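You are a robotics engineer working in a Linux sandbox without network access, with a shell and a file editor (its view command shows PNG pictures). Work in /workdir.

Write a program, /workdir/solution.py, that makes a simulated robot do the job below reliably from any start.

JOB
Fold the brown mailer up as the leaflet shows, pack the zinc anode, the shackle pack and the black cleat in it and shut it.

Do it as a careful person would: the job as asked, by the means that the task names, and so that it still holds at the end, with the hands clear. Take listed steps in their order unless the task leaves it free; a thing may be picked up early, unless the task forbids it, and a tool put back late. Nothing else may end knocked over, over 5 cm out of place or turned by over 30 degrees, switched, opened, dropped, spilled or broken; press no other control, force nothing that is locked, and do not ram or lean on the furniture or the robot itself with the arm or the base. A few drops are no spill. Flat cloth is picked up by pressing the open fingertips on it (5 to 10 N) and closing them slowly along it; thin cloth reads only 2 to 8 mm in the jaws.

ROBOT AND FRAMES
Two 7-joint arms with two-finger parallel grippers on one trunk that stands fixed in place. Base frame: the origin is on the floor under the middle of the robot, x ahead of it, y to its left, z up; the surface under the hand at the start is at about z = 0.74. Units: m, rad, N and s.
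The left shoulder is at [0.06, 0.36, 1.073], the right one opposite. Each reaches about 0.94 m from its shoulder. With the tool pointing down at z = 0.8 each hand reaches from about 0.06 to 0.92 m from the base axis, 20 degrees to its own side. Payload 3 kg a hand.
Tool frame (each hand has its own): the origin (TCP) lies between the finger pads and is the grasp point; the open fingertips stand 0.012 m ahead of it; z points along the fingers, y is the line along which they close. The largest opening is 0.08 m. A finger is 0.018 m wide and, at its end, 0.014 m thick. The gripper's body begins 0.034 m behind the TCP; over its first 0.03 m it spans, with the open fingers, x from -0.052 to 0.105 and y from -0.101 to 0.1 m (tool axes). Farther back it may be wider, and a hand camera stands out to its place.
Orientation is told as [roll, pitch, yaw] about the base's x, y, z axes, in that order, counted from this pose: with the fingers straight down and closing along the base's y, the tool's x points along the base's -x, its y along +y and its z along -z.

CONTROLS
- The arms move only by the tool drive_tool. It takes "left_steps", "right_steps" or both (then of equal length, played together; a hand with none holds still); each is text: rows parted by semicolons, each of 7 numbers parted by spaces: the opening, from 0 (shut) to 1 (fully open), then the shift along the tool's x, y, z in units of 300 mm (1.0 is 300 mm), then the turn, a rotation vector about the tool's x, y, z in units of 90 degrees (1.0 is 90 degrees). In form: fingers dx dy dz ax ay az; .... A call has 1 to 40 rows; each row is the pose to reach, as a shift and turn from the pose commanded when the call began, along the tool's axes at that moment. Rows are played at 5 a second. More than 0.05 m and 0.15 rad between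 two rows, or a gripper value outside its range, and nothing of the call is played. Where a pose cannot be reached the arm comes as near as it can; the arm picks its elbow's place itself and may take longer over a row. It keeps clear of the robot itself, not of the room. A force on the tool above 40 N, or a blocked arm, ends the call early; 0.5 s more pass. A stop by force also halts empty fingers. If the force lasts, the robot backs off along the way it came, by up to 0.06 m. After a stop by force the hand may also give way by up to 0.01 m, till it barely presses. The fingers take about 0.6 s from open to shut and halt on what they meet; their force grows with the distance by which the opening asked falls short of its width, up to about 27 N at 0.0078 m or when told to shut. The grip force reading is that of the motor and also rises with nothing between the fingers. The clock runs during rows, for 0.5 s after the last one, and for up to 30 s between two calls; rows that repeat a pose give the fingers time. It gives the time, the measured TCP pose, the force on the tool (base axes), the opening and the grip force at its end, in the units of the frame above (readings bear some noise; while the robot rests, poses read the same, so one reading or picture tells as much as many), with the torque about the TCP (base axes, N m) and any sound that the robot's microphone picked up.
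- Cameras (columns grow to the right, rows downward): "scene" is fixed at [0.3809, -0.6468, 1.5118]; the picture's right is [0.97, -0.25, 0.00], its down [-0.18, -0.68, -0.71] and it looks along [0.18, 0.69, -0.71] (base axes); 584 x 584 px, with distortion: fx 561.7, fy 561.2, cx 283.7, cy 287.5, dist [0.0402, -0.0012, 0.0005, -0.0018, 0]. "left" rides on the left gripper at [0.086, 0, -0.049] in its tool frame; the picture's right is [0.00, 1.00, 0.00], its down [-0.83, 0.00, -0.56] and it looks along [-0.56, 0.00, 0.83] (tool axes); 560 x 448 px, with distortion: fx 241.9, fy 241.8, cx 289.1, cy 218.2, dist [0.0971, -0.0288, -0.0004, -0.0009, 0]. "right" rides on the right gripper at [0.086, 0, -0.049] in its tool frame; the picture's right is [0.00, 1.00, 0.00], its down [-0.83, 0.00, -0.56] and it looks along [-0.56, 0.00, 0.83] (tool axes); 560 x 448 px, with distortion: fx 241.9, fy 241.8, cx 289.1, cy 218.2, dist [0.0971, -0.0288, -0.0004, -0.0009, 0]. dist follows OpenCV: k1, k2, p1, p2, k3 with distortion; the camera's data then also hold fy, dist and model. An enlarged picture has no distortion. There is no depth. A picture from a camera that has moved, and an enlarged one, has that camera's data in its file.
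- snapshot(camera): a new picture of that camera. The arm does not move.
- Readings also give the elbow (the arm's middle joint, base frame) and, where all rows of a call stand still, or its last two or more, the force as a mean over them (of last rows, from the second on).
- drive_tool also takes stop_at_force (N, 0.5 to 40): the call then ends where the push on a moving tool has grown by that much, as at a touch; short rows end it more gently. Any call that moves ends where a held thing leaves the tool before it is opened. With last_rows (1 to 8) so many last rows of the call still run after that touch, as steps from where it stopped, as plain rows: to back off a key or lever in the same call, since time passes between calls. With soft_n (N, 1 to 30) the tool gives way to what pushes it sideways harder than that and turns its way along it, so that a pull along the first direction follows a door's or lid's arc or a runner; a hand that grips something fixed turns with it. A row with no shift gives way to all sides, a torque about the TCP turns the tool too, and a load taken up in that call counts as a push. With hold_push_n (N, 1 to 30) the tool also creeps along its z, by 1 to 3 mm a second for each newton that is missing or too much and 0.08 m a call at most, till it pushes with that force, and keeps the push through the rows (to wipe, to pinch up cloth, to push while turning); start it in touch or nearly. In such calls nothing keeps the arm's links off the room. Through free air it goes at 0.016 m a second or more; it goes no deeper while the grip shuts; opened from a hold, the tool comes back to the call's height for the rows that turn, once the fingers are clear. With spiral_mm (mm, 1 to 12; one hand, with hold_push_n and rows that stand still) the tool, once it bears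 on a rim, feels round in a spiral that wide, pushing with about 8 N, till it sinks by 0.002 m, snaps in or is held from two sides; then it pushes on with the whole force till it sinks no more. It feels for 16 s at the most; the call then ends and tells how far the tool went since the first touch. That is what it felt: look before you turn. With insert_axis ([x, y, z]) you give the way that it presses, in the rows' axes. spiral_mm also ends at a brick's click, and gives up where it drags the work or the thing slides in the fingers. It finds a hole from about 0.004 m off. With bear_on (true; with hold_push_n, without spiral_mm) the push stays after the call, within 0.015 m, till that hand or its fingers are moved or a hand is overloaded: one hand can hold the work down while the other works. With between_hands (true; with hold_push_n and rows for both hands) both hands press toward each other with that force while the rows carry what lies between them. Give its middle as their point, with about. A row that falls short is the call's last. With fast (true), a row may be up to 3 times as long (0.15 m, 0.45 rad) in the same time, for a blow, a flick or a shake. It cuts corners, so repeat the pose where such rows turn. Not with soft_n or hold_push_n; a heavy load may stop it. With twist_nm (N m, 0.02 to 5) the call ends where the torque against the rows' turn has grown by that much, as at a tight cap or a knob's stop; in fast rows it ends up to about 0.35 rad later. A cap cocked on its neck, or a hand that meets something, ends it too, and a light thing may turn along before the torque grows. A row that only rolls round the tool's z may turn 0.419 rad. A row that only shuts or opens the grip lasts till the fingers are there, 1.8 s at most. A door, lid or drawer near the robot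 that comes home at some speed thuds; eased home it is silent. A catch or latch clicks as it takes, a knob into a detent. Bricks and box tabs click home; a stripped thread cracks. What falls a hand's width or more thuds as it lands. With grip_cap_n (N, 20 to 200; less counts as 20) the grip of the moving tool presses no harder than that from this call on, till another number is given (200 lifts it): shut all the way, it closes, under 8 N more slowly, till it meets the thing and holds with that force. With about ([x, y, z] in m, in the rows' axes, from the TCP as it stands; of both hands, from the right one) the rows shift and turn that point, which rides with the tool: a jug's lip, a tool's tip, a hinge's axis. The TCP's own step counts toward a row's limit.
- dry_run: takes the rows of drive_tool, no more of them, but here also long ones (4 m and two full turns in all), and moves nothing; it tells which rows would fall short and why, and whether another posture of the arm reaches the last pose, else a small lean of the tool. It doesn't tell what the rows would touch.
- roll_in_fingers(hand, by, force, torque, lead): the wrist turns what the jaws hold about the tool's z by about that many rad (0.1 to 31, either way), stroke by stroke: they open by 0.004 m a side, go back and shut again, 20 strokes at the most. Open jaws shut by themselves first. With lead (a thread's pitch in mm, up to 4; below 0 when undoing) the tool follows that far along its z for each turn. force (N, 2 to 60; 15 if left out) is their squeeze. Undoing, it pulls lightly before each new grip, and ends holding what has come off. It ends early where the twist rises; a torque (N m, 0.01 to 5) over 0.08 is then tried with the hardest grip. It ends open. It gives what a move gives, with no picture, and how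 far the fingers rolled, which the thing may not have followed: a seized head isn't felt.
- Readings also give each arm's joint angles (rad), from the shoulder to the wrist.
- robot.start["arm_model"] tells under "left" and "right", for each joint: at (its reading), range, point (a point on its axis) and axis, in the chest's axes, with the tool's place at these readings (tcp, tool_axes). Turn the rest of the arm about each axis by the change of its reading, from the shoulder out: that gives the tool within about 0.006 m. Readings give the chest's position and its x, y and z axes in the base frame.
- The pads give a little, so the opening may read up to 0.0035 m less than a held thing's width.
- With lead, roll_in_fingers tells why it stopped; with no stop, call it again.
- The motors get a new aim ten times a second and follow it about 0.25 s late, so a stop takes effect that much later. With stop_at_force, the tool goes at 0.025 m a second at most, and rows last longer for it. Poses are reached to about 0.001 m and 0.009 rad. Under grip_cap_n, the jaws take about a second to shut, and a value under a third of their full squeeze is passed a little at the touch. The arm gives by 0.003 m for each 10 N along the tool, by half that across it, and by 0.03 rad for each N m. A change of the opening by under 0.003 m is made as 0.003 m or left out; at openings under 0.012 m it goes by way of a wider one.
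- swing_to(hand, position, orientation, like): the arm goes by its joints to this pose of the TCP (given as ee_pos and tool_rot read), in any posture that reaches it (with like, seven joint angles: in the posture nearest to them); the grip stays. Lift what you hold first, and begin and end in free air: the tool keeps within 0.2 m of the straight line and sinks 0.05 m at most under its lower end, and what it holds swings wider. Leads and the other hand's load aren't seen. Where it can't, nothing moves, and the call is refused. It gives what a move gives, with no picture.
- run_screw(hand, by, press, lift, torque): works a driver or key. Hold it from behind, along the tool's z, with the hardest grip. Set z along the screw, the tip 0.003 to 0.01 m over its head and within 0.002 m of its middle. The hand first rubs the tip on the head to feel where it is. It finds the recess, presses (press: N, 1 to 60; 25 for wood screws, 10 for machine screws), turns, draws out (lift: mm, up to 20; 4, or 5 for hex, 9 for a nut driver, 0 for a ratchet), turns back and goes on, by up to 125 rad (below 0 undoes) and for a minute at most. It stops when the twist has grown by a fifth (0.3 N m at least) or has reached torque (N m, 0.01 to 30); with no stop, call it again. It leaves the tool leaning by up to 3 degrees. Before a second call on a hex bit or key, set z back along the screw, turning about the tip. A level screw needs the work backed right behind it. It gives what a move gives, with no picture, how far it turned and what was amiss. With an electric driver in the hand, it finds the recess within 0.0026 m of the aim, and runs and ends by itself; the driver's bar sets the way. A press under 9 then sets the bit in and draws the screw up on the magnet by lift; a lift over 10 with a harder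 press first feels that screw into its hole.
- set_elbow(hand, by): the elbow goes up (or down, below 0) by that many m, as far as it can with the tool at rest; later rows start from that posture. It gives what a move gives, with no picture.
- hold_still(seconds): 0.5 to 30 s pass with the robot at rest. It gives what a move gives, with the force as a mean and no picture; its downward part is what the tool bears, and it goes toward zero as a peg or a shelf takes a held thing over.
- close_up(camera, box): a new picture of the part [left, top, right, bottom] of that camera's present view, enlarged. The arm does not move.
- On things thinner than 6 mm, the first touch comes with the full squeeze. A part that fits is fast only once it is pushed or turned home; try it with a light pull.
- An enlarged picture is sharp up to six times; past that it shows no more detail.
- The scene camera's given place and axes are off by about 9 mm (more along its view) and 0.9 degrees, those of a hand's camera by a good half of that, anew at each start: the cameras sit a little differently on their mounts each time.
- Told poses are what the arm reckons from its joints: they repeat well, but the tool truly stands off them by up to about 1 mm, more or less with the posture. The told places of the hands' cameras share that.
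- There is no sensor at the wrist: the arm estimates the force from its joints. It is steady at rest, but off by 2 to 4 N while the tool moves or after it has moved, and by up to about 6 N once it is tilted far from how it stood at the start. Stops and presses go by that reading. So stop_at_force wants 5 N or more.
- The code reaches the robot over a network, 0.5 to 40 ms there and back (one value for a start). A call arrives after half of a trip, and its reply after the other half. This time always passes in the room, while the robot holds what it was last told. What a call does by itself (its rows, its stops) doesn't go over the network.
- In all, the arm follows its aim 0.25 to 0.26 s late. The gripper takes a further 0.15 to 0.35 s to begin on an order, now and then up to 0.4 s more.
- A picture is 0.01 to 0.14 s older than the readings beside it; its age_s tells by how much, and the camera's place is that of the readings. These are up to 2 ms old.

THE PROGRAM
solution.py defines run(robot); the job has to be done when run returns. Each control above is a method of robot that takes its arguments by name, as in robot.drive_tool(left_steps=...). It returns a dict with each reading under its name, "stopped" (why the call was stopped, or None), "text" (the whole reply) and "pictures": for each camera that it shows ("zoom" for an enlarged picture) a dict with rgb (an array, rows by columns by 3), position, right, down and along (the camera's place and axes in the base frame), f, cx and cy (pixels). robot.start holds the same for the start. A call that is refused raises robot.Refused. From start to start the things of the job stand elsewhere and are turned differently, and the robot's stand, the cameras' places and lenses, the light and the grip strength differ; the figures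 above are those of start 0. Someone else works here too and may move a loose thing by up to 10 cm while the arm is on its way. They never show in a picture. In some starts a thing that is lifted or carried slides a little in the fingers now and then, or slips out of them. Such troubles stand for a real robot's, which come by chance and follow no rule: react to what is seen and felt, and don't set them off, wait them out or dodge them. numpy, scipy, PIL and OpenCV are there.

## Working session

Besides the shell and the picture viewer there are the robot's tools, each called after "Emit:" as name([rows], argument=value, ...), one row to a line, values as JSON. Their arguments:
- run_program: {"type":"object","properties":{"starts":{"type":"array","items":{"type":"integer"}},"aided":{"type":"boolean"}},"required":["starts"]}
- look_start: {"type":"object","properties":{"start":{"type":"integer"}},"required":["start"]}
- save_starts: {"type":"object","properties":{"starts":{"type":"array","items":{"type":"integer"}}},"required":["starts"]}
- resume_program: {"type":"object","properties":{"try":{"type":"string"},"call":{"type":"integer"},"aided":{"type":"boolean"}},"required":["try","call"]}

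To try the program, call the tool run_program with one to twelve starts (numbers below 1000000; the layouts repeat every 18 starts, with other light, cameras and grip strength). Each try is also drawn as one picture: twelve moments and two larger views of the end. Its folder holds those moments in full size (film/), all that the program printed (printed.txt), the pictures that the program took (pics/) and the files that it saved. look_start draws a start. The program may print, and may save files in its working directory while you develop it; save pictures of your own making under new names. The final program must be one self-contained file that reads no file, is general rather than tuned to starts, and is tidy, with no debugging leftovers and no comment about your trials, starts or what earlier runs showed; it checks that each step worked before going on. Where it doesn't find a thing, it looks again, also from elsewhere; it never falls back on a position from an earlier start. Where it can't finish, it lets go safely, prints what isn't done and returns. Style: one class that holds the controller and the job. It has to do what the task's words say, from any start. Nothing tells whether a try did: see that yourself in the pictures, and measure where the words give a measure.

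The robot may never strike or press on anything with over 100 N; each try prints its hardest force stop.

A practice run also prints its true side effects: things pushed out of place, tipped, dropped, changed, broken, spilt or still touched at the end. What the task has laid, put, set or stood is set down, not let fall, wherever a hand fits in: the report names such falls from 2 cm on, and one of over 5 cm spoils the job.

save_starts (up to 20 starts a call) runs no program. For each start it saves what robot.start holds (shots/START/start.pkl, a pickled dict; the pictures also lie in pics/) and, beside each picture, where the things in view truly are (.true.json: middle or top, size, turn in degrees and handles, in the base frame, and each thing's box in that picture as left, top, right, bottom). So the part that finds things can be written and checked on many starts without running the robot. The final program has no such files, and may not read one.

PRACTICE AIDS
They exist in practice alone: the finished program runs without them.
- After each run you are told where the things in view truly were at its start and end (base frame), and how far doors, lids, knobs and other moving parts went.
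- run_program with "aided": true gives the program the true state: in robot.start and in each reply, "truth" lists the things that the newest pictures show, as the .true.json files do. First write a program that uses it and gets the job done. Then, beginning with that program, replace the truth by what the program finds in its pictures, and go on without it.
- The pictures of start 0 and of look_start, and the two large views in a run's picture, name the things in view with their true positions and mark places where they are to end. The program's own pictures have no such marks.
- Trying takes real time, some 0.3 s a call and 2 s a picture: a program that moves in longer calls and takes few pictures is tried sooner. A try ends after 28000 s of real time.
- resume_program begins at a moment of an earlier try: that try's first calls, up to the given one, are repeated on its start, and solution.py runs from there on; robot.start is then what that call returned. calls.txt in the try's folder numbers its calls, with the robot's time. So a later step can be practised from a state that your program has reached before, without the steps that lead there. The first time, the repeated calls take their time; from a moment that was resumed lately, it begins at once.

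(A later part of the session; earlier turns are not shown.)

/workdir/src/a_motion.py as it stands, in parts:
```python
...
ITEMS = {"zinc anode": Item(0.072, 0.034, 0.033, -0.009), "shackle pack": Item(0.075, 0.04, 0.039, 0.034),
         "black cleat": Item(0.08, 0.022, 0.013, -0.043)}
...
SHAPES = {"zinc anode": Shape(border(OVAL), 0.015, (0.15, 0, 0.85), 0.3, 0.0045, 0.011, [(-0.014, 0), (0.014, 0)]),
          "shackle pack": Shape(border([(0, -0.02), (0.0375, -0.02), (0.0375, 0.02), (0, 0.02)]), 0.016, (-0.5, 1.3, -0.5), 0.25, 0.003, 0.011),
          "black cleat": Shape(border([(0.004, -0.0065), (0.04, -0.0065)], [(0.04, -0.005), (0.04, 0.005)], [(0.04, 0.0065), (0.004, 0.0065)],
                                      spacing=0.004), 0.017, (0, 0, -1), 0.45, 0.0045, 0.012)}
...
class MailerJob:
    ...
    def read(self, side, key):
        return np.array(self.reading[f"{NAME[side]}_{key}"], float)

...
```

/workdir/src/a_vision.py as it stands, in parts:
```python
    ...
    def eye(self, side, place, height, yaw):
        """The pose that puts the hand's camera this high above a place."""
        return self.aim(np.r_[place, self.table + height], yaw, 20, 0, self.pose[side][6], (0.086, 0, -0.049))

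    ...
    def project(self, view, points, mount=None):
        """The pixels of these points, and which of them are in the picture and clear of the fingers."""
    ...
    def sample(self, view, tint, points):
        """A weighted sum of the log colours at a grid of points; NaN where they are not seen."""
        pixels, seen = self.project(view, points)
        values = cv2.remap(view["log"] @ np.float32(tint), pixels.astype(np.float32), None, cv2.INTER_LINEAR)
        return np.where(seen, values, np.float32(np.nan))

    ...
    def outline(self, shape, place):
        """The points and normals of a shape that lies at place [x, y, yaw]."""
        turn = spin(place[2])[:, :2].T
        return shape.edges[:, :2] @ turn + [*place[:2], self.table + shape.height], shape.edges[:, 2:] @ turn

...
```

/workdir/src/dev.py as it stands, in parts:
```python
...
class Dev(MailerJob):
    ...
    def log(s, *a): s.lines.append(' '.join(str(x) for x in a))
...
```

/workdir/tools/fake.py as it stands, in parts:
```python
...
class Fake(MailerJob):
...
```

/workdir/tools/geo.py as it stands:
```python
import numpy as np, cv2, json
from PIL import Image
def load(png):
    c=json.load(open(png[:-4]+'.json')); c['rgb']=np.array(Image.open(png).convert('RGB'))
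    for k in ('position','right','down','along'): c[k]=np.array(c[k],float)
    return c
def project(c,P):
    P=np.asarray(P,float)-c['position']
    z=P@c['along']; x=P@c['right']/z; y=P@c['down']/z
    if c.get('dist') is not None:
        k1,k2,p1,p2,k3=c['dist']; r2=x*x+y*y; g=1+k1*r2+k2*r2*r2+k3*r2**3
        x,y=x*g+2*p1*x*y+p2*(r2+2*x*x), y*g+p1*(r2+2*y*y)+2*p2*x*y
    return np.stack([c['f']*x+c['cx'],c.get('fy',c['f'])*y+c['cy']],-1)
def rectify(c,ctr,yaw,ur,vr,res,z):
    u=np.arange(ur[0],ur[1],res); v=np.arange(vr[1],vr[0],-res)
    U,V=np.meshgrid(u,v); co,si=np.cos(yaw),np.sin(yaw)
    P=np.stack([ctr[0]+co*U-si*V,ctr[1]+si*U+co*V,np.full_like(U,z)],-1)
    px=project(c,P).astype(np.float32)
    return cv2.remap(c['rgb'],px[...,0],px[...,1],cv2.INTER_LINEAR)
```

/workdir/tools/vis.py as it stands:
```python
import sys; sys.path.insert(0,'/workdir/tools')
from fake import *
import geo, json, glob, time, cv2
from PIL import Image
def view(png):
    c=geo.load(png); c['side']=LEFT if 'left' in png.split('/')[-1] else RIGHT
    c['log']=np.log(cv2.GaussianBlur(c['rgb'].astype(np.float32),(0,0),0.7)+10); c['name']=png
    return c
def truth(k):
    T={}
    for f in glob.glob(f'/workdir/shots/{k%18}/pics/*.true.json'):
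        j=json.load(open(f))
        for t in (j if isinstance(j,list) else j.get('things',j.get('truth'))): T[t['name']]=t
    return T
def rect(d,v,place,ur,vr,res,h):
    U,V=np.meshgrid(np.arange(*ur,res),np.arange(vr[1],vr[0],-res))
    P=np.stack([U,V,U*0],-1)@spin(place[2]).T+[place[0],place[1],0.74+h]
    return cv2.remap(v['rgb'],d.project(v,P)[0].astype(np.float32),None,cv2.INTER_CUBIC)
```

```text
truly, at the start (base frame, m): brown mailer middle [0.59, -0.002, 0.741], turned -90.0 degrees; zinc anode middle [0.448, 0.302, 0.748], turned -159.0 degrees; brown mailer inside top [0.594, -0.002, 0.743], turned -90.0 degrees; shackle pack middle [0.516, -0.316, 0.748], turned 101.0 degrees; black cleat middle [0.468, 0.173, 0.748], turned -102.0 degrees; brown mailer right front ear middle [0.505, -0.115, 0.741], turned to -0.0 degrees (shut 90.0, open 0.0); brown mailer right wall top middle [0.59, -0.162, 0.741], turned to 0.0 degrees (shut 90.0, open 0.0); brown mailer right inner wall middle [0.59, -0.196, 0.741], turned to 0.0 degrees (shut 90.0, open 0.0); brown mailer right outer wall middle [0.59, -0.127, 0.741], turned to -0.0 degrees (shut 90.0, open 0.0); brown mailer right back ear middle [0.674, -0.115, 0.741], turned to 0.0 degrees (shut 90.0, open 0.0); brown mailer front wall middle [0.504, -0.002, 0.741], turned to 0.0 degrees (shut 90.0, open 0.0); red pouring cup middle [0.705, 0.448, 0.77], turned -90.0 degrees; wing nut middle [0.565, 0.48, 0.751], turned -90.0 degrees; wing nut middle [0.625, 0.48, 0.751], turned -75.0 degrees; white vent tube middle [0.705, 0.502, 0.775], turned -90.0 degrees; brown mailer back wall middle [0.675, -0.002, 0.741], turned to -0.0 degrees (shut 90.0, open 0.0)
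truly, at the end (base frame, m): brown mailer middle [0.59, -0.002, 0.741], turned -90.0 degrees; zinc anode middle [0.448, 0.302, 0.748], turned -159.0 degrees; brown mailer inside top [0.594, -0.002, 0.743], turned -90.0 degrees; shackle pack middle [0.516, -0.316, 0.748], turned 101.0 degrees; black cleat middle [0.468, 0.173, 0.748], turned -102.0 degrees; glass cloth middle [0.525, -0.536, 0.757], its own corners [[0.6, -0.486, 0.743], [0.566, -0.606, 0.741], [0.592, -0.646, 0.758], [0.391, -0.476, 0.742]], 33% lying open; brown mailer right inner wall middle [0.59, -0.196, 0.741], turned to 0.0 degrees (shut 90.0, open 0.0); brown mailer left inner wall middle [0.59, 0.192, 0.741], turned to 0.0 degrees (shut 90.0, open 0.0); brown mailer right front ear middle [0.505, -0.115, 0.741], turned to -0.0 degrees (shut 90.0, open 0.0); brown mailer right wall top middle [0.59, -0.162, 0.741], turned to 0.0 degrees (shut 90.0, open 0.0); brown mailer left front ear middle [0.505, 0.112, 0.741], turned to -0.0 degrees (shut 90.0, open 0.0); brown mailer left wall top middle [0.59, 0.158, 0.741], turned to 0.0 degrees (shut 90.0, open 0.0); brown mailer right outer wall middle [0.59, -0.127, 0.741], turned to -0.0 degrees (shut 90.0, open 0.0); brown mailer left outer wall middle [0.59, 0.123, 0.741], turned to -0.0 degrees (shut 90.0, open 0.0); red pouring cup middle [0.705, 0.448, 0.77], turned -90.0 degrees; brass bush middle [0.56, 0.575, 0.749], turned -90.0 degrees
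truly, parts that move: brown mailer right front ear turns from 90 (shut) to 0 (open) degrees: -0 at the start, -0 to -0 on the way, -0 at the end; brown mailer right wall top turns from 90 (shut) to 0 (open) degrees: 0 at the start, 0 to 0 on the way, 0 at the end; brown mailer right inner wall turns from 90 (shut) to 0 (open) degrees: 0 at the start, 0 to 0 on the way, 0 at the end; brown mailer right outer wall turns from 90 (shut) to 0 (open) degrees: -0 at the start, -0 to -0 on the way, -0 at the end; brown mailer right back ear turns from 90 (shut) to 0 (open) degrees: 0 at the start, 0 to 0 on the way, 0 at the end; brown mailer front wall turns from 90 (shut) to 0 (open) degrees: 0 at the start, 0 to 0 on the way, 0 at the end; brown mailer back wall turns from 90 (shut) to 0 (open) degrees: -0 at the start, -0 to -0 on the way, -0 at the end; brown mailer left inner wall turns from 90 (shut) to 0 (open) degrees: 0 at the start, 0 to 0 on the way, 0 at the end

start 29: the program ran to its end; ended at 65 s after 35 calls; force stops 0; side effects: none; picture: runs/051_start29/film.png
truly, at the start (base frame, m): brown mailer middle [0.493, 0.004, 0.741], turned -118.0 degrees; zinc anode middle [0.596, 0.254, 0.748], turned -46.0 degrees; brown mailer inside top [0.497, 0.002, 0.743], turned -118.0 degrees; shackle pack middle [0.499, -0.3, 0.748], turned -27.0 degrees; black cleat middle [0.695, 0.254, 0.748], turned 136.0 degrees; red pouring cup middle [0.655, 0.448, 0.77], turned -90.0 degrees; brown mailer left inner wall middle [0.585, 0.175, 0.741], turned to 0.0 degrees (shut 90.0, open 0.0); white vent tube middle [0.655, 0.502, 0.775], turned -90.0 degrees; brown mailer left wall top middle [0.569, 0.145, 0.741], turned to 0.0 degrees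 (shut 90.0, open 0.0); brown mailer right back ear middle [0.514, -0.136, 0.741], turned to 0.0 degrees (shut 90.0, open 0.0); wing nut middle [0.575, 0.48, 0.751], turned -75.0 degrees; brown mailer right lid wing middle [0.593, -0.169, 0.741], turned to 0.0 degrees (shut 90.0, open 0.0); brown mailer right wall top middle [0.418, -0.137, 0.741], turned to 0.0 degrees (shut 90.0, open 0.0); brown mailer right inner wall middle [0.402, -0.167, 0.741], turned to 0.0 degrees (shut 90.0, open 0.0); brown mailer right outer wall middle [0.434, -0.106, 0.741], turned to -0.0 degrees (shut 90.0, open 0.0); brown mailer left outer wall middle [0.552, 0.114, 0.741], turned to -0.0 degrees (shut 90.0, open 0.0)
truly, at the end (base frame, m): brown mailer middle [0.493, 0.004, 0.741], turned -118.0 degrees; zinc anode middle [0.596, 0.254, 0.748], turned -46.0 degrees; brown mailer inside top [0.497, 0.002, 0.743], turned -118.0 degrees; shackle pack middle [0.499, -0.3, 0.748], turned -27.0 degrees; black cleat middle [0.695, 0.254, 0.748], turned 136.0 degrees; wing nut middle [0.515, 0.48, 0.751], turned -90.0 degrees; brown mailer right inner wall middle [0.402, -0.167, 0.741], turned to 0.0 degrees (shut 90.0, open 0.0); green fin core middle [0.424, 0.509, 0.749], turned -90.0 degrees; glass cloth middle [0.475, -0.536, 0.757], its own corners [[0.55, -0.486, 0.743], [0.516, -0.606, 0.741], [0.542, -0.646, 0.758], [0.341, -0.476, 0.742]], 33% lying open; brown mailer left front ear middle [0.473, 0.144, 0.741], turned to -0.0 degrees (shut 90.0, open 0.0); wing nut middle [0.575, 0.48, 0.751], turned -75.0 degrees; brown mailer right wall top middle [0.418, -0.137, 0.741], turned to 0.0 degrees (shut 90.0, open 0.0); brown mailer right back ear middle [0.514, -0.136, 0.741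], turned to 0.0 degrees (shut 90.0, open 0.0); brown mailer left inner wall middle [0.585, 0.175, 0.741], turned to 0.0 degrees (shut 90.0, open 0.0); red pouring cup middle [0.655, 0.448, 0.77], turned -90.0 degrees; brown mailer right lid wing middle [0.593, -0.169, 0.741], turned to 0.0 degrees (shut 90.0, open 0.0)
truly, parts that move: brown mailer left inner wall turns from 90 (shut) to 0 (open) degrees: 0 at the start, 0 to 0 on the way, 0 at the end; brown mailer left wall top turns from 90 (shut) to 0 (open) degrees: 0 at the start, 0 to 0 on the way, 0 at the end; brown mailer right back ear turns from 90 (shut) to 0 (open) degrees: 0 at the start, 0 to 0 on the way, 0 at the end; brown mailer right lid wing turns from 90 (shut) to 0 (open) degrees: 0 at the start, 0 to 0 on the way, 0 at the end; brown mailer right wall top turns from 90 (shut) to 0 (open) degrees: 0 at the start, 0 to 0 on the way, 0 at the end; brown mailer right inner wall turns from 90 (shut) to 0 (open) degrees: 0 at the start, 0 to 0 on the way, 0 at the end; brown mailer right outer wall turns from 90 (shut) to 0 (open) degrees: -0 at the start, -0 to -0 on the way, -0 at the end; brown mailer left outer wall turns from 90 (shut) to 0 (open) degrees: -0 at the start, -0 to -0 on the way, -0 at the end

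start 30: the program ran to its end; ended at 59 s after 35 calls; force stops 0; side effects: none; picture: runs/051_start30/film.png
truly, at the start (base frame, m): brown mailer middle [0.611, 0.034, 0.741], turned -125.0 degrees; zinc anode middle [0.504, 0.241, 0.748], turned -25.0 degrees; brown mailer inside top [0.615, 0.031, 0.743], turned -125.0 degrees; shackle pack middle [0.6, -0.266, 0.748], turned -81.0 degrees; black cleat middle [0.607, 0.264, 0.748], turned -175.0 degrees; brown mailer right back ear middle [0.614, -0.108, 0.741], turned to 0.0 degrees (shut 90.0, open 0.0); brown mailer right lid wing middle [0.689, -0.15, 0.741], turned to 0.0 degrees (shut 90.0, open 0.0); brown mailer right inner wall middle [0.499, -0.125, 0.741], turned to 0.0 degrees (shut 90.0, open 0.0); brown mailer right wall top middle [0.519, -0.097, 0.741], turned to 0.0 degrees (shut 90.0, open 0.0); brown mailer right outer wall middle [0.539, -0.068, 0.741], turned to -0.0 degrees (shut 90.0, open 0.0); brown mailer left front ear middle [0.608, 0.175, 0.741], turned to -0.0 degrees (shut 90.0, open 0.0); brown mailer front wall middle [0.542, 0.083, 0.741], turned to 0.0 degrees (shut 90.0, open 0.0); brown mailer back wall middle [0.681, -0.016, 0.741], turned to -0.0 degrees (shut 90.0, open 0.0); brown mailer lid middle [0.75, -0.064, 0.741], turned to -0.0 degrees (shut 90.0, open 0.0); brown mailer left outer wall middle [0.684, 0.136, 0.741], turned to -0.0 degrees (shut 90.0, open 0.0); brown mailer left wall top middle [0.704, 0.164, 0.741], turned to 0.0 degrees (shut 90.0, open 0.0)
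truly, at the end (base frame, m): brown mailer middle [0.611, 0.034, 0.741], turned -125.0 degrees; zinc anode middle [0.504, 0.241, 0.748], turned -25.0 degrees; brown mailer inside top [0.615, 0.031, 0.743], turned -125.0 degrees; shackle pack middle [0.6, -0.266, 0.748], turned -81.0 degrees; black cleat middle [0.607, 0.264, 0.748], turned -175.0 degrees; green fin core middle [0.524, 0.509, 0.749], turned -90.0 degrees; brown mailer right inner wall middle [0.499, -0.125, 0.741], turned to 0.0 degrees (shut 90.0, open 0.0); wing nut middle [0.615, 0.48, 0.751], turned -90.0 degrees; glass cloth middle [0.575, -0.536, 0.757], its own corners [[0.65, -0.486, 0.743], [0.616, -0.606, 0.741], [0.642, -0.646, 0.758], [0.441, -0.476, 0.742]], 33% lying open; brown mailer left front ear middle [0.608, 0.175, 0.741], turned to -0.0 degrees (shut 90.0, open 0.0); brown mailer right wall top middle [0.519, -0.097, 0.741], turned to 0.0 degrees (shut 90.0, open 0.0); brown mailer front wall middle [0.542, 0.083, 0.741], turned to 0.0 degrees (shut 90.0, open 0.0); wing nut middle [0.675, 0.48, 0.751], turned -75.0 degrees; brown mailer right outer wall middle [0.539, -0.068, 0.741], turned to -0.0 degrees (shut 90.0, open 0.0); brown mailer right back ear middle [0.614, -0.108, 0.741], turned to 0.0 degrees (shut 90.0, open 0.0); brown mailer right lid wing middle [0.689, -0.15, 0.741], turned to 0.0 degrees (shut 90.0, open 0.0)
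truly, parts that move: brown mailer right back ear turns from 90 (shut) to 0 (open) degrees: 0 at the start, 0 to 0 on the way, 0 at the end; brown mailer right lid wing turns from 90 (shut) to 0 (open) degrees: 0 at the start, 0 to 0 on the way, 0 at the end; brown mailer right inner wall turns from 90 (shut) to 0 (open) degrees: 0 at the start, 0 to 0 on the way, 0 at the end; brown mailer right wall top turns from 90 (shut) to 0 (open) degrees: 0 at the start, 0 to 0 on the way, 0 at the end; brown mailer right outer wall turns from 90 (shut) to 0 (open) degrees: -0 at the start, -0 to -0 on the way, -0 at the end; brown mailer left front ear turns from 90 (shut) to 0 (open) degrees: -0 at the start, -0 to -0 on the way, -0 at the end; brown mailer front wall turns from 90 (shut) to 0 (open) degrees: 0 at the start, 0 to 0 on the way, 0 at the end; brown mailer back wall turns from 90 (shut) to 0 (open) degrees: -0 at the start, -0 to -0 on the way, -0 at the end

start 31: the program ran to its end; ended at 68 s after 35 calls; force stops 0; side effects: none; picture: runs/051_start31/film.png
truly, at the start (base frame, m): brown mailer middle [0.55, 0.04, 0.741], turned 125.0 degrees; zinc anode middle [0.464, 0.41, 0.748], turned -45.0 degrees; brown mailer inside top [0.546, 0.037, 0.743], turned 125.0 degrees; shackle pack middle [0.706, -0.241, 0.748], turned -40.0 degrees; black cleat middle [0.655, 0.396, 0.748], turned -111.0 degrees; brown mailer left back ear middle [0.546, -0.102, 0.741], turned to 0.0 degrees (shut 90.0, open 0.0); brown mailer left outer wall middle [0.621, -0.063, 0.741], turned to -0.0 degrees (shut 90.0, open 0.0); brown mailer left wall top middle [0.641, -0.091, 0.741], turned to 0.0 degrees (shut 90.0, open 0.0); brown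 mailer left inner wall middle [0.661, -0.119, 0.741], turned to 0.0 degrees (shut 90.0, open 0.0); brown mailer left lid wing middle [0.471, -0.144, 0.741], turned to 0.0 degrees (shut 90.0, open 0.0); brown mailer back wall middle [0.48, -0.009, 0.741], turned to -0.0 degrees (shut 90.0, open 0.0); brown mailer left front ear middle [0.684, -0.005, 0.741], turned to -0.0 degrees (shut 90.0, open 0.0); red pouring cup middle [0.705, 0.498, 0.77], turned -90.0 degrees; brown mailer lid middle [0.411, -0.058, 0.741], turned to -0.0 degrees (shut 90.0, open 0.0); wing nut middle [0.625, 0.53, 0.751], turned -75.0 degrees; wing nut middle [0.565, 0.53, 0.751], turned -90.0 degrees
truly, at the end (base frame, m): brown mailer middle [0.55, 0.04, 0.741], turned 125.0 degrees; zinc anode middle [0.464, 0.41, 0.748], turned -45.0 degrees; brown mailer inside top [0.546, 0.037, 0.743], turned 125.0 degrees; shackle pack middle [0.706, -0.241, 0.748], turned -40.0 degrees; black cleat middle [0.655, 0.396, 0.748], turned -111.0 degrees; brown mailer right inner wall middle [0.438, 0.199, 0.741], turned to 0.0 degrees (shut 90.0, open 0.0); glass cloth middle [0.525, -0.486, 0.757], its own corners [[0.6, -0.436, 0.743], [0.566, -0.556, 0.741], [0.592, -0.596, 0.758], [0.391, -0.426, 0.742]], 33% lying open; brown mailer right front ear middle [0.553, 0.181, 0.741], turned to -0.0 degrees (shut 90.0, open 0.0); brown mailer left lid wing middle [0.471, -0.144, 0.741], turned to 0.0 degrees (shut 90.0, open 0.0); wing nut middle [0.565, 0.53, 0.751], turned -90.0 degrees; green fin core middle [0.474, 0.559, 0.749], turned -90.0 degrees; brown mailer tuck flap middle [0.345, -0.104, 0.741], turned to -0.0 degrees (shut 90.0, open 0.0); brown mailer right back ear middle [0.415,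 0.085, 0.741], turned to 0.0 degrees (shut 90.0, open 0.0); brown mailer left back ear middle [0.546, -0.102, 0.741], turned to 0.0 degrees (shut 90.0, open 0.0); wing nut middle [0.625, 0.53, 0.751], turned -75.0 degrees; brown mailer lid middle [0.411, -0.058, 0.741], turned to -0.0 degrees (shut 90.0, open 0.0)
truly, parts that move: brown mailer left back ear turns from 90 (shut) to 0 (open) degrees: 0 at the start, 0 to 0 on the way, 0 at the end; brown mailer left outer wall turns from 90 (shut) to 0 (open) degrees: -0 at the start, -0 to -0 on the way, -0 at the end; brown mailer left wall top turns from 90 (shut) to 0 (open) degrees: 0 at the start, 0 to 0 on the way, 0 at the end; brown mailer left inner wall turns from 90 (shut) to 0 (open) degrees: 0 at the start, 0 to 0 on the way, 0 at the end; brown mailer left lid wing turns from 90 (shut) to 0 (open) degrees: 0 at the start, 0 to 0 on the way, 0 at the end; brown mailer back wall turns from 90 (shut) to 0 (open) degrees: -0 at the start, -0 to -0 on the way, -0 at the end; brown mailer left front ear turns from 90 (shut) to 0 (open) degrees: -0 at the start, -0 to -0 on the way, -0 at the end; brown mailer lid turns from 90 (shut) to 0 (open) degrees: -0 at the start, -0 to -0 on the way, -0 at the end

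start 32: the program ran to its end; ended at 42 s after 22 calls; force stops 0; side effects: none; picture: runs/051_start32/film.png
truly, at the start (base frame, m): brown mailer middle [0.685, 0.112, 0.741], turned -164.0 degrees; zinc anode middle [0.766, 0.275, 0.748], turned -10.0 degrees; brown mailer inside top [0.686, 0.108, 0.743], turned -164.0 degrees; shackle pack middle [0.531, -0.236, 0.748], turned 173.0 degrees; black cleat middle [0.733, 0.417, 0.748], turned -148.0 degrees; brown mailer right lid wing middle [0.631, -0.08, 0.741], turned to 0.0 degrees (shut 90.0, open 0.0); brown mailer right back ear middle [0.599, -0.001, 0.741], turned to 0.0 degrees (shut 90.0, open 0.0); brown mailer tuck flap middle [0.754, -0.128, 0.741], turned to -0.0 degrees (shut 90.0, open 0.0); brown mailer lid middle [0.732, -0.051, 0.741], turned to -0.0 degrees (shut 90.0, open 0.0); wing nut middle [0.615, 0.53, 0.751], turned -90.0 degrees; green fin core middle [0.524, 0.559, 0.749], turned -90.0 degrees; wing nut middle [0.675, 0.53, 0.751], turned -75.0 degrees; brown mailer back wall middle [0.709, 0.029, 0.741], turned to -0.0 degrees (shut 90.0, open 0.0); brown mailer right wall top middle [0.532, 0.068, 0.741], turned to 0.0 degrees (shut 90.0, open 0.0); brown mailer right inner wall middle [0.499, 0.058, 0.741], turned to 0.0 degrees (shut 90.0, open 0.0); brown mailer right outer wall middle [0.565, 0.077, 0.741], turned to -0.0 degrees (shut 90.0, open 0.0)
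truly, at the end (base frame, m): brown mailer middle [0.685, 0.112, 0.741], turned -164.0 degrees; zinc anode middle [0.766, 0.275, 0.748], turned -10.0 degrees; brown mailer inside top [0.686, 0.108, 0.743], turned -164.0 degrees; shackle pack middle [0.531, -0.236, 0.748], turned 173.0 degrees; black cleat middle [0.733, 0.417, 0.748], turned -148.0 degrees; brown mailer left front ear middle [0.771, 0.224, 0.741], turned to -0.0 degrees (shut 90.0, open 0.0); brown mailer left outer wall middle [0.806, 0.146, 0.741], turned to -0.0 degrees (shut 90.0, open 0.0); brown mailer left wall top middle [0.839, 0.156, 0.741], turned to 0.0 degrees (shut 90.0, open 0.0); brown mailer left inner wall middle [0.872, 0.165, 0.741], turned to 0.0 degrees (shut 90.0, open 0.0); brown mailer front wall middle [0.662, 0.194, 0.741], turned to 0.0 degrees (shut 90.0, open 0.0); red pouring cup middle [0.755, 0.498, 0.77], turned -90.0 degrees; brown mailer left back ear middle [0.818, 0.062, 0.741], turned to 0.0 degrees (shut 90.0, open 0.0); brown mailer back wall middle [0.709, 0.029, 0.741], turned to -0.0 degrees (shut 90.0, open 0.0); white vent tube middle [0.755, 0.552, 0.775], turned -90.0 degrees; brown mailer right front ear middle [0.553, 0.161, 0.741], turned to -0.0 degrees (shut 90.0, open 0.0); glass cloth middle [0.575, -0.486, 0.757], its own corners [[0.65, -0.436, 0.743], [0.616, -0.556, 0.741], [0.642, -0.596, 0.758], [0.441, -0.426, 0.742]], 33% lying open
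truly, parts that move: brown mailer right lid wing turns from 90 (shut) to 0 (open) degrees: 0 at the start, 0 to 0 on the way, 0 at the end; brown mailer right back ear turns from 90 (shut) to 0 (open) degrees: 0 at the start, 0 to 0 on the way, 0 at the end; brown mailer tuck flap turns from 90 (shut) to 0 (open) degrees: -0 at the start, -0 to -0 on the way, -0 at the end; brown mailer lid turns from 90 (shut) to 0 (open) degrees: -0 at the start, -0 to -0 on the way, -0 at the end; brown mailer back wall turns from 90 (shut) to 0 (open) degrees: -0 at the start, -0 to -0 on the way, -0 at the end; brown mailer right wall top turns from 90 (shut) to 0 (open) degrees: 0 at the start, 0 to 0 on the way, 0 at the end; brown mailer right inner wall turns from 90 (shut) to 0 (open) degrees: 0 at the start, 0 to 0 on the way, 0 at the end; brown mailer right outer wall turns from 90 (shut) to 0 (open) degrees: -0 at the start, -0 to -0 on the way, -0 at the end

start 33: the program ran to its end; ended at 55 s after 34 calls; force stops 0; side effects: none; picture: runs/051_start33/film.png
truly, at the start (base frame, m): brown mailer middle [0.52, 0.006, 0.741], turned -91.0 degrees; zinc anode middle [0.544, 0.326, 0.748], turned 111.0 degrees; brown mailer inside top [0.524, 0.006, 0.743], turned -91.0 degrees; shackle pack middle [0.606, -0.294, 0.748], turned -60.0 degrees; black cleat middle [0.814, 0.291, 0.748], turned -176.0 degrees; brown mailer left inner wall middle [0.523, 0.2, 0.741], turned to 0.0 degrees (shut 90.0, open 0.0); red pouring cup middle [0.705, 0.448, 0.77], turned -90.0 degrees; brown mailer left wall top middle [0.522, 0.166, 0.741], turned to 0.0 degrees (shut 90.0, open 0.0); brown mailer left back ear middle [0.606, 0.118, 0.741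], turned to 0.0 degrees (shut 90.0, open 0.0); wing nut middle [0.625, 0.48, 0.751], turned -75.0 degrees; brown mailer left outer wall middle [0.522, 0.131, 0.741], turned to -0.0 degrees (shut 90.0, open 0.0); white vent tube middle [0.705, 0.502, 0.775], turned -90.0 degrees; brown mailer left lid wing middle [0.691, 0.108, 0.741], turned to 0.0 degrees (shut 90.0, open 0.0); wing nut middle [0.565, 0.48, 0.751], turned -90.0 degrees; brown mailer right inner wall middle [0.517, -0.188, 0.741], turned to 0.0 degrees (shut 90.0, open 0.0); brown mailer right wall top middle [0.517, -0.154, 0.741], turned to 0.0 degrees (shut 90.0, open 0.0)
truly, at the end (base frame, m): brown mailer middle [0.52, 0.006, 0.741], turned -91.0 degrees; zinc anode middle [0.544, 0.326, 0.748], turned 111.0 degrees; brown mailer inside top [0.524, 0.006, 0.743], turned -91.0 degrees; shackle pack middle [0.606, -0.294, 0.748], turned -60.0 degrees; black cleat middle [0.814, 0.291, 0.748], turned -176.0 degrees; red pouring cup middle [0.705, 0.448, 0.77], turned -90.0 degrees; white vent tube middle [0.705, 0.502, 0.775], turned -90.0 degrees; brown mailer left lid wing middle [0.691, 0.108, 0.741], turned to 0.0 degrees (shut 90.0, open 0.0); drilled block middle [0.705, 0.52, 0.749], turned -90.0 degrees; wing nut middle [0.625, 0.48, 0.751], turned -75.0 degrees; steel dowel middle [0.705, 0.55, 0.764], turned -90.0 degrees; brown mailer right inner wall middle [0.517, -0.188, 0.741], turned to 0.0 degrees (shut 90.0, open 0.0); brown mailer left back ear middle [0.606, 0.118, 0.741], turned to 0.0 degrees (shut 90.0, open 0.0); brown mailer right wall top middle [0.517, -0.154, 0.741], turned to 0.0 degrees (shut 90.0, open 0.0); glass cloth middle [0.525, -0.536, 0.757], its own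 corners [[0.6, -0.486, 0.743], [0.566, -0.606, 0.741], [0.592, -0.646, 0.758], [0.391, -0.476, 0.742]], 33% lying open; wing nut middle [0.565, 0.48, 0.751], turned -90.0 degrees
truly, parts that move: brown mailer left inner wall turns from 90 (shut) to 0 (open) degrees: 0 at the start, 0 to 0 on the way, 0 at the end; brown mailer left wall top turns from 90 (shut) to 0 (open) degrees: 0 at the start, 0 to 0 on the way, 0 at the end; brown mailer left back ear turns from 90 (shut) to 0 (open) degrees: 0 at the start, 0 to 0 on the way, 0 at the end; brown mailer left outer wall turns from 90 (shut) to 0 (open) degrees: -0 at the start, -0 to -0 on the way, -0 at the end; brown mailer left lid wing turns from 90 (shut) to 0 (open) degrees: 0 at the start, 0 to 0 on the way, 0 at the end; brown mailer right inner wall turns from 90 (shut) to 0 (open) degrees: 0 at the start, 0 to 0 on the way, 0 at the end; brown mailer right wall top turns from 90 (shut) to 0 (open) degrees: 0 at the start, 0 to 0 on the way, 0 at the end; brown mailer left front ear turns from 90 (shut) to 0 (open) degrees: -0 at the start, -0 to -0 on the way, -0 at the end
```

```bash
cd /workdir; for k in 22 23 24 25 26 27 28 29 30 31 32 33; do echo "== $k"; grep -v STATE runs/051_start$k/log.txt | grep -v HOVER | cut -c1-230; done; ls runs/051_start22/pics | grep png
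```

```text
== 22
#17 survey 0.79 edge 0.3270 mat [-0.358  0.38 ] mounts [ 0.351  5.008 -5.455  3.544 -0.652  3.357] [  2.451   6.124  11.624   1.039  -1.434 -12.206] t30  | d(0.7 -0.2 0) -0.5 t0 at [ 0.549 -0.065] -50.5 | l(1 -3 1) r(0 1 0)
layout 4
== 23
#17 survey 0.87 edge 0.3270 mat [-0.358  0.378] mounts [-10.625  -0.829  -9.784   0.414   3.116  -6.467] [-6.59   7.512 -0.178  0.529 -1.6    4.187] t30  | d(0.1 -0.0 0) -0.0 t0 at [ 0.52 -0.03] 15.0 | l(0 1 1) r(-1 -1 1)
layout 5
== 24
#17 survey 0.76 edge 0.3280 mat [-0.308  0.426] mounts [ 2.175 -9.018  2.459 -1.933 -0.563 -7.78 ] [ 4.374  8.454 -5.371  2.606 -2.328 -0.953] t30  | d(0.9 -1.1 0) -0.1 t0 at [ 0.502 -0.025] -153.9 | l(1 -2 0) r(1 -0 -1)
layout 6
== 25
#17 survey 0.76 edge 0.5300 mat [-0.258  0.474] mounts [-16.964  -1.069  -0.733   3.026  -5.123  -7.18 ] [ 2.304  1.895 -3.664  1.981 -5.484 -5.38 ] t30  | d(-1.7 -0.8 0) 0.3 t0 at [0.475 0.089] -88.3 | l(1 -0 -1) r(-0 -0 -0)
layout 7
== 26
#17 survey 0.83 edge 0.3270 mat [-0.406  0.33 ] mounts [ 1.845 -0.212  5.062  2.394 -6.474  1.718] [  7.526  11.079 -13.953  -4.479   0.166 -14.22 ] t30  | d(-0.8 -0.9 0) 0.1 t0 at [ 0.605 -0.002] 105.9 | l(2 1 2) r(1 1 0)
layout 8
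== 27
#17 survey 0.80 edge 0.3280 mat [-0.31   0.428] mounts [-5.861  1.139 -4.614 -1.639 -3.37  -5.376] [-1.812 10.974 -5.848  3.038 -2.257 -8.103] t30  | d(1.2 -2.1 0) -0.3 t0 at [0.567 0.163] 172.3 | l(-1 -3 1) r(2 -0 -1)
layout 9
== 28
#17 survey 0.86 edge 0.3780 mat [-0.356  0.38 ] mounts [ 2.688 -5.472  0.219 -4.055  1.166 -5.761] [14.126  0.621  3.366 -1.084 -2.967 -9.252] t30  | d(0.8 0.2 0) -0.1 t0 at [ 0.59  -0.001] -89.9 | l(0 -2 2) r(3 0 0)
layout 10
== 29
#17 survey 0.84 edge 0.3270 mat [-0.358  0.378] mounts [ -0.325  -3.62   -0.205   1.323  -0.719 -10.8  ] [ 5.472  0.173 -4.08  -4.063 -1.673 -8.535] t30  | d(-0.2 -0.9 0) 0.2 t0 at [0.494 0.003] -118.2 | l(0 -0 0) r(2 0 0)
layout 11
== 30
#17 survey 0.92 edge 0.4280 mat [-0.356  0.382] mounts [-8.629  5.139 -0.409 -3.348 -7.686  0.036] [ 0.407  0.446 -1.836  2.687 -9.053 -8.381] t29  | d(0.7 -0.0 0) 0.2 t0 at [0.611 0.035] -125.2 | l(1 -0 1) r(-0 0 -0)
layout 12
== 31
#17 survey 0.80 edge 0.3790 mat [-0.306  0.43 ] mounts [-1.607 -9.85  -3.099 -3.93  -3.717  1.642] [ 3.863  2.455  3.239 -1.092 -1.286 -1.198] t31  | d(0.2 0.1 0) 0.3 t0 at [0.55 0.04] 124.7 | l(-1 0 1) r(1 -2 0)
layout 13
== 32
#17 survey 0.88 edge 0.4270 mat [-0.308  0.428] mounts [-0.733  3.281  0.082 -2.241 -1.222 -4.675] [-0.99  -8.438  6.377  1.268 -2.976  0.332] t30  | d(-0.7 -1.3 0) -0.0 t0 at [0.685 0.111] -164.0 | l(1 -2 -1) r(1 -2 -1)
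layout 14
#19 !!  ['left hand out of reach, approached as far as the arm can: row 9 (row 9: the arm is stretched; short by 0.045 m and 0.035 rad)'] 
FAILED a pose is out of reach
#22 end t42  | d(-0.7 -1.3 0) -0.0 t0 | l(-1 -3 -0) r(0 -1 -2) [ 0.1  1.1  0.   0.5 -0.   1.8 -0. ] [-0.2 -0.5  0.3  2.6  0.2  1.  -3.2]
== 33
#17 survey 0.83 edge 0.3780 mat [-0.358  0.38 ] mounts [ 0.096  4.629  3.614 -2.431 -0.38  -0.272] [ 6.059 -0.685  4.464 -1.025 -0.545 -3.27 ] t30  | d(0.3 -1.2 0) 0.0 t0 at [0.521 0.006] -91.0 | l(1 -0 -0) r(2 2 0)
layout 15
#31 !!  ['left hand out of reach, approached as far as the arm can: row 9 (row 9: the arm is stretched; short by 0.041 m and 0.035 rad)'] 
FAILED a pose is out of reach
#34 end t55  | d(0.3 -1.2 0) 0.0 t0 | l(1 -2 1) r(1 2 2) [0.1 1.1 0.  0.5 0.  1.8 0.1] [-0.1 -0.5  0.1  2.6  0.1  1.  -2.1]
000_left.png
000_right.png
000_scene.png
005_right.png
007_right.png
010_right.png
015_left.png
017_left.png
020_left.png
025_left.png
027_left.png
033_right.png
035_right.png
040_left.png
042_left.png
```

```bash
cd /workdir; cat >> tools/vis.py <<'EOF'
import re
def run_dir(k):
    return sorted(glob.glob(f'/workdir/runs/05[01]_start{k}'))[-1]
def load_run(k):
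    r=run_dir(k); L=open(r+'/log.txt').read()
    st=eval(L[L.index('STATE')+6:]); d=Fake(); d.mount={s:np.array(m) for s,m in st['mount'].items()}; d.edge,d.lane,d.mat=st['edge'],st['lane'],st['mat']
    P=sorted(p for p in glob.glob(r+'/pics/*.png') if '000_' not in p and 'scene' not in p)
    T=truth(k); d.centre=np.array(T['brown mailer']['centre'][:2]); d.yaw=T['brown mailer']['yaw']
    return d,[view(p) for p in P],T
def top(d,v,xr,yr,res,h=0):
    X,Y=np.meshgrid(np.arange(xr[1],xr[0],-res),np.arange(yr[1],yr[0],-res),indexing='ij')
    px,seen=d.project(v,np.stack([X,Y,X*0+0.74+h],-1))
    return cv2.remap(v['rgb'],px.astype(np.float32),None,cv2.INTER_CUBIC)*seen[...,None].astype(np.uint8)
EOF
cat > /tmp/v2.py <<'EOF'
import sys; sys.path.insert(0,'/workdir/tools')
from vis import *
d,V,T=load_run(25)
ims=[top(d,v,(0.25,0.9),(-0.55,0.62),0.0018) for v in V[:6]]
for im in ims:
    for x in (0.36,0.378): im[int((0.9-x)/0.0018),::6]=(255,0,0)
Image.fromarray(np.vstack([np.hstack(ims[i:i+2]) for i in (0,2,4)])).save('/workdir/view/a.png')
EOF
python3 /tmp/v2.py
```

```text
(no output)
```

View /workdir/view/a.png

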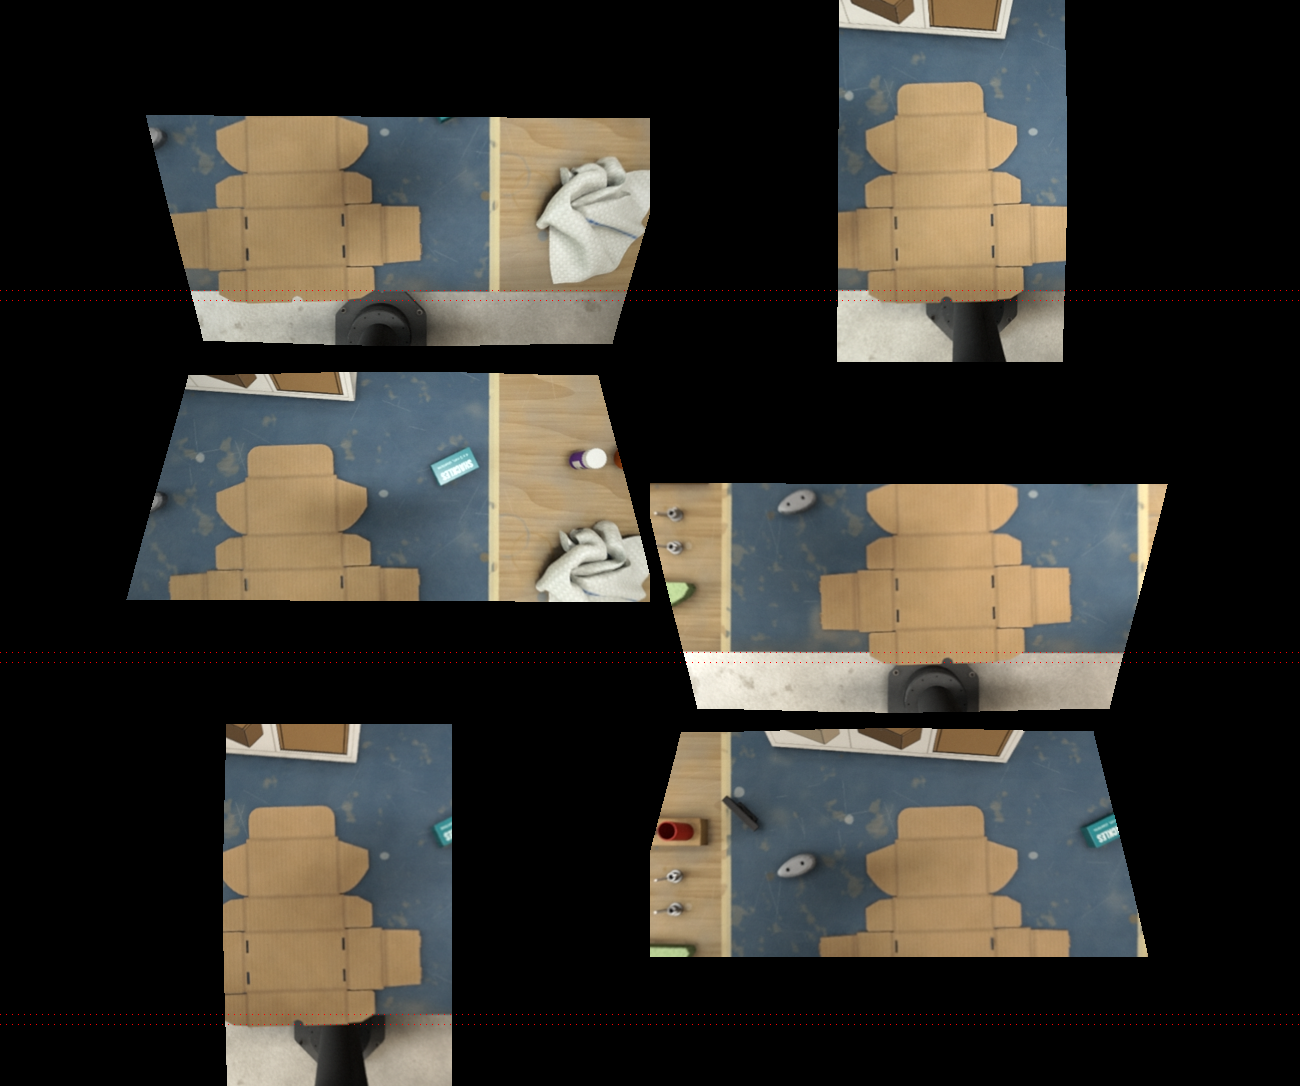

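```bash
cd /workdir; cat > /tmp/v3.py <<'EOF'
import sys; sys.path.insert(0,'/workdir/tools')
from vis import *
rows=[]
for k in range(22,32):
    d,V,T=load_run(k); row=[]
    for i,n in enumerate(ITEMS):
        t=T[n]
        for v in V[6+2*i:8+2*i]:
            row.append(rect(d,v,t['centre'][:2]+[t['yaw']],(-0.06,0.06),(-0.035,0.035),0.0006,0.016)[:116,:200])
    rows.append(np.hstack(row))
Image.fromarray(np.vstack(rows)).save('/workdir/view/a.png')
EOF
python3 /tmp/v3.py
```

```text
(no output)
```

View /workdir/view/a.png

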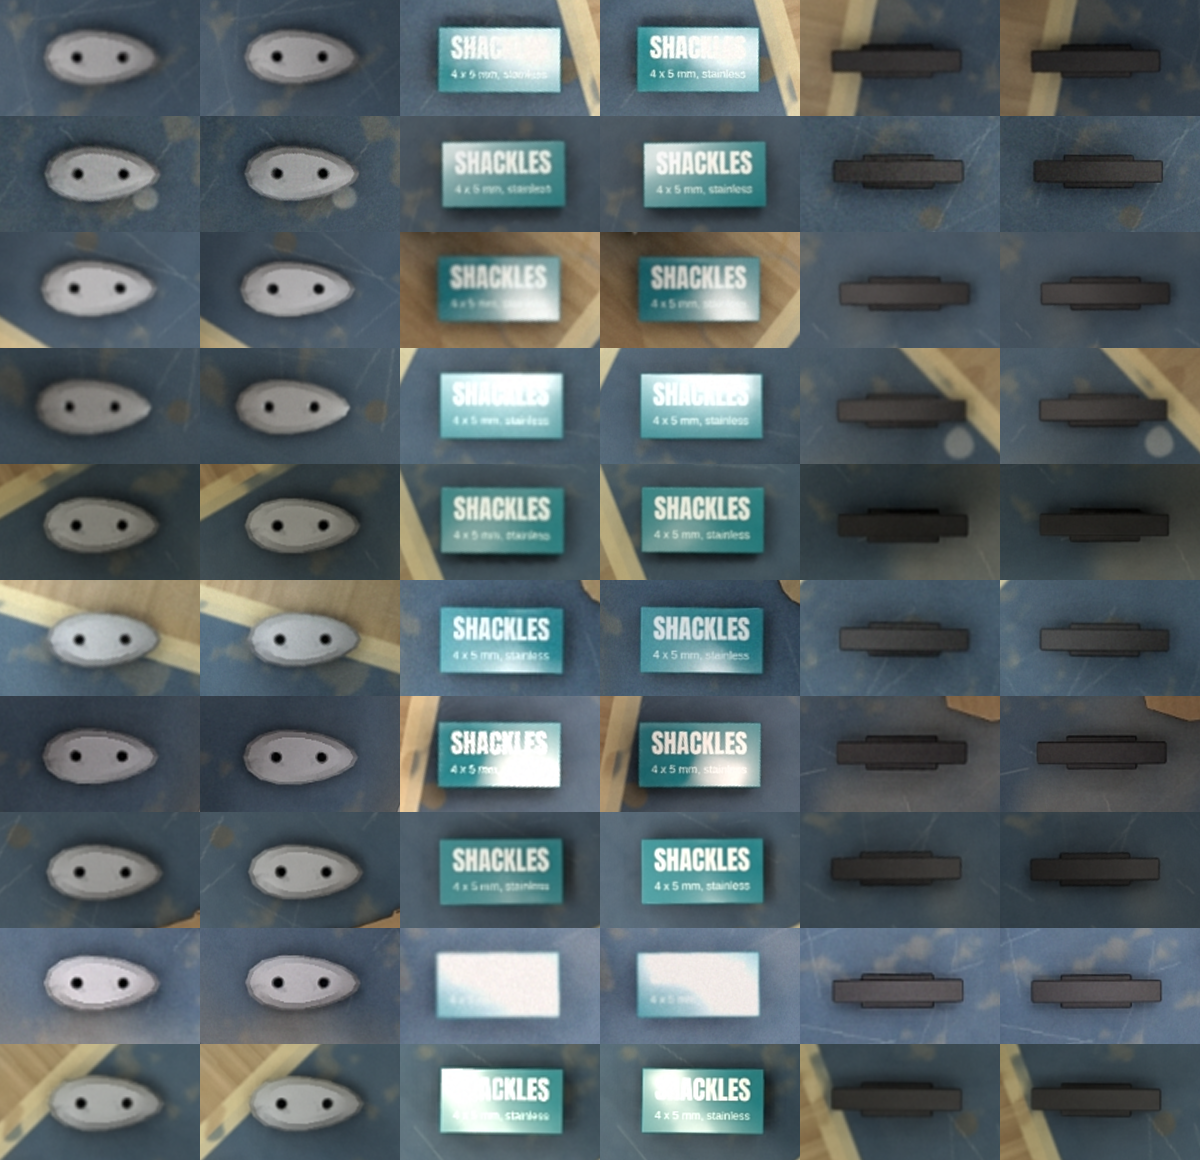

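```bash
cd /workdir; cat > /tmp/v4.py <<'EOF'
import sys; sys.path.insert(0,'/workdir/tools')
from vis import *
from scipy.optimize import minimize
D={n:[] for n in ITEMS}
for k in range(18,34):
    d,V,T=load_run(k)
    for n in ITEMS:
        t=T[n]; sh=SHAPES[n]._replace(inside=0.0045); P,N=d.outline(sh,t['centre'][:2]+[t['yaw']])
        for v in V:
            pts=np.stack([P-sh.inside*N,P+sh.outside*N])
            c=np.stack([d.sample(v,np.eye(3)[i],pts) for i in range(3)],-1)
            if not np.isnan(c).any(): D[n].append((k,v['name'][-13:],c[0]-c[1],c[0].mean(0)))
for n in ITEMS:
    X=np.array([x[2] for x in D[n]]); print(n,len(X),'mean diff',X.mean((0,1)),'inner',np.mean([x[3] for x in D[n]],0))
    def sc(w): return np.tanh(X@w).mean(1)
    w0=np.array(SHAPES[n].tint)/SHAPES[n].contrast
    print(' now',np.sort(sc(w0))[:8])
    for lam in (0.002,0.006):
        f=lambda w: np.log(np.exp(-10*sc(w)).mean())/10+lam*(w@w+w.sum()**2)
        r=minimize(f,w0); s=sc(r.x); print(' ',lam,r.x,np.sort(s)[:8],[D[n][i][:2] for i in np.argsort(s)[:3]])
EOF
python3 /tmp/v4.py
cat > /tmp/v2.py <<'EOF'
import sys; sys.path.insert(0,'/workdir/tools')
from vis import *
ims=[]
for k in (18,20,26):
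    d,V,T=load_run(k)
    ims.append(np.hstack([top(d,V[0],(0.33,0.68),(-0.58,-0.28),0.001,0.017),top(d,V[2],(0.45,0.8),(-0.58,-0.28),0.001,0.017),top(d,V[3],(0.33,0.68),(0.3,0.6),0.001,0.017),top(d,V[5],(0.5,0.85),(0.3,0.6),0.001,0.017)][i][:350,:300] for i in range(4)) if 0 else np.hstack([im[:350,:300] for im in (top(d,V[0],(0.33,0.68),(-0.58,-0.28),0.001,0.017),top(d,V[2],(0.45,0.8),(-0.58,-0.28),0.001,0.017),top(d,V[3],(0.33,0.68),(0.3,0.6),0.001,0.017),top(d,V[5],(0.5,0.85),(0.3,0.6),0.001,0.017))]))
Image.fromarray(np.vstack(ims)).save('/workdir/view/a.png')
EOF
python3 /tmp/v2.py
```

```text
zinc anode 69 mean diff [0.618 0.491 0.415] inner [4.984 5.    5.009]
 now [0.235 0.306 0.367 0.502 0.542 0.555 0.631 0.643]
  0.002 [ 1.763 -1.385  2.358] [0.251 0.32  0.409 0.47  0.526 0.553 0.599 0.62 ] [(31, '/041_left.png'), (19, '010_right.png'), (22, '010_right.png')]
  0.006 [ 1.056 -0.108  1.356] [0.227 0.298 0.385 0.418 0.493 0.503 0.516 0.521] [(31, '/041_left.png'), (19, '010_right.png'), (22, '010_right.png')]
shackle pack 63 mean diff [0.16  0.468 0.45 ] inner [4.826 5.234 5.237]
 now [0.476 0.521 0.529 0.544 0.559 0.612 0.631 0.638]
  0.002 [-2.316  2.842  2.918] [0.886 0.89  0.895 0.895 0.906 0.914 0.916 0.938] [(30, '010_right.png'), (30, '032_right.png'), (26, '005_right.png')]
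  0.006 [-1.667  2.184  2.188] [0.811 0.82  0.824 0.835 0.846 0.858 0.861 0.872] [(30, '010_right.png'), (30, '032_right.png'), (30, '035_right.png')]
black cleat 69 mean diff [-0.134 -0.27  -0.347] inner [4.229 4.22  4.217]
 now [-0.006  0.04   0.072  0.129  0.151  0.187  0.223  0.294]
  0.002 [ 4.315 -2.606 -3.46 ] [0.216 0.223 0.262 0.298 0.311 0.478 0.504 0.506] [(30, '010_right.png'), (32, '/020_left.png'), (30, '005_right.png')]
  0.006 [ 2.552 -1.236 -2.383] [0.14  0.16  0.175 0.224 0.226 0.346 0.374 0.382] [(30, '010_right.png'), (32, '/020_left.png'), (30, '005_right.png')]
```

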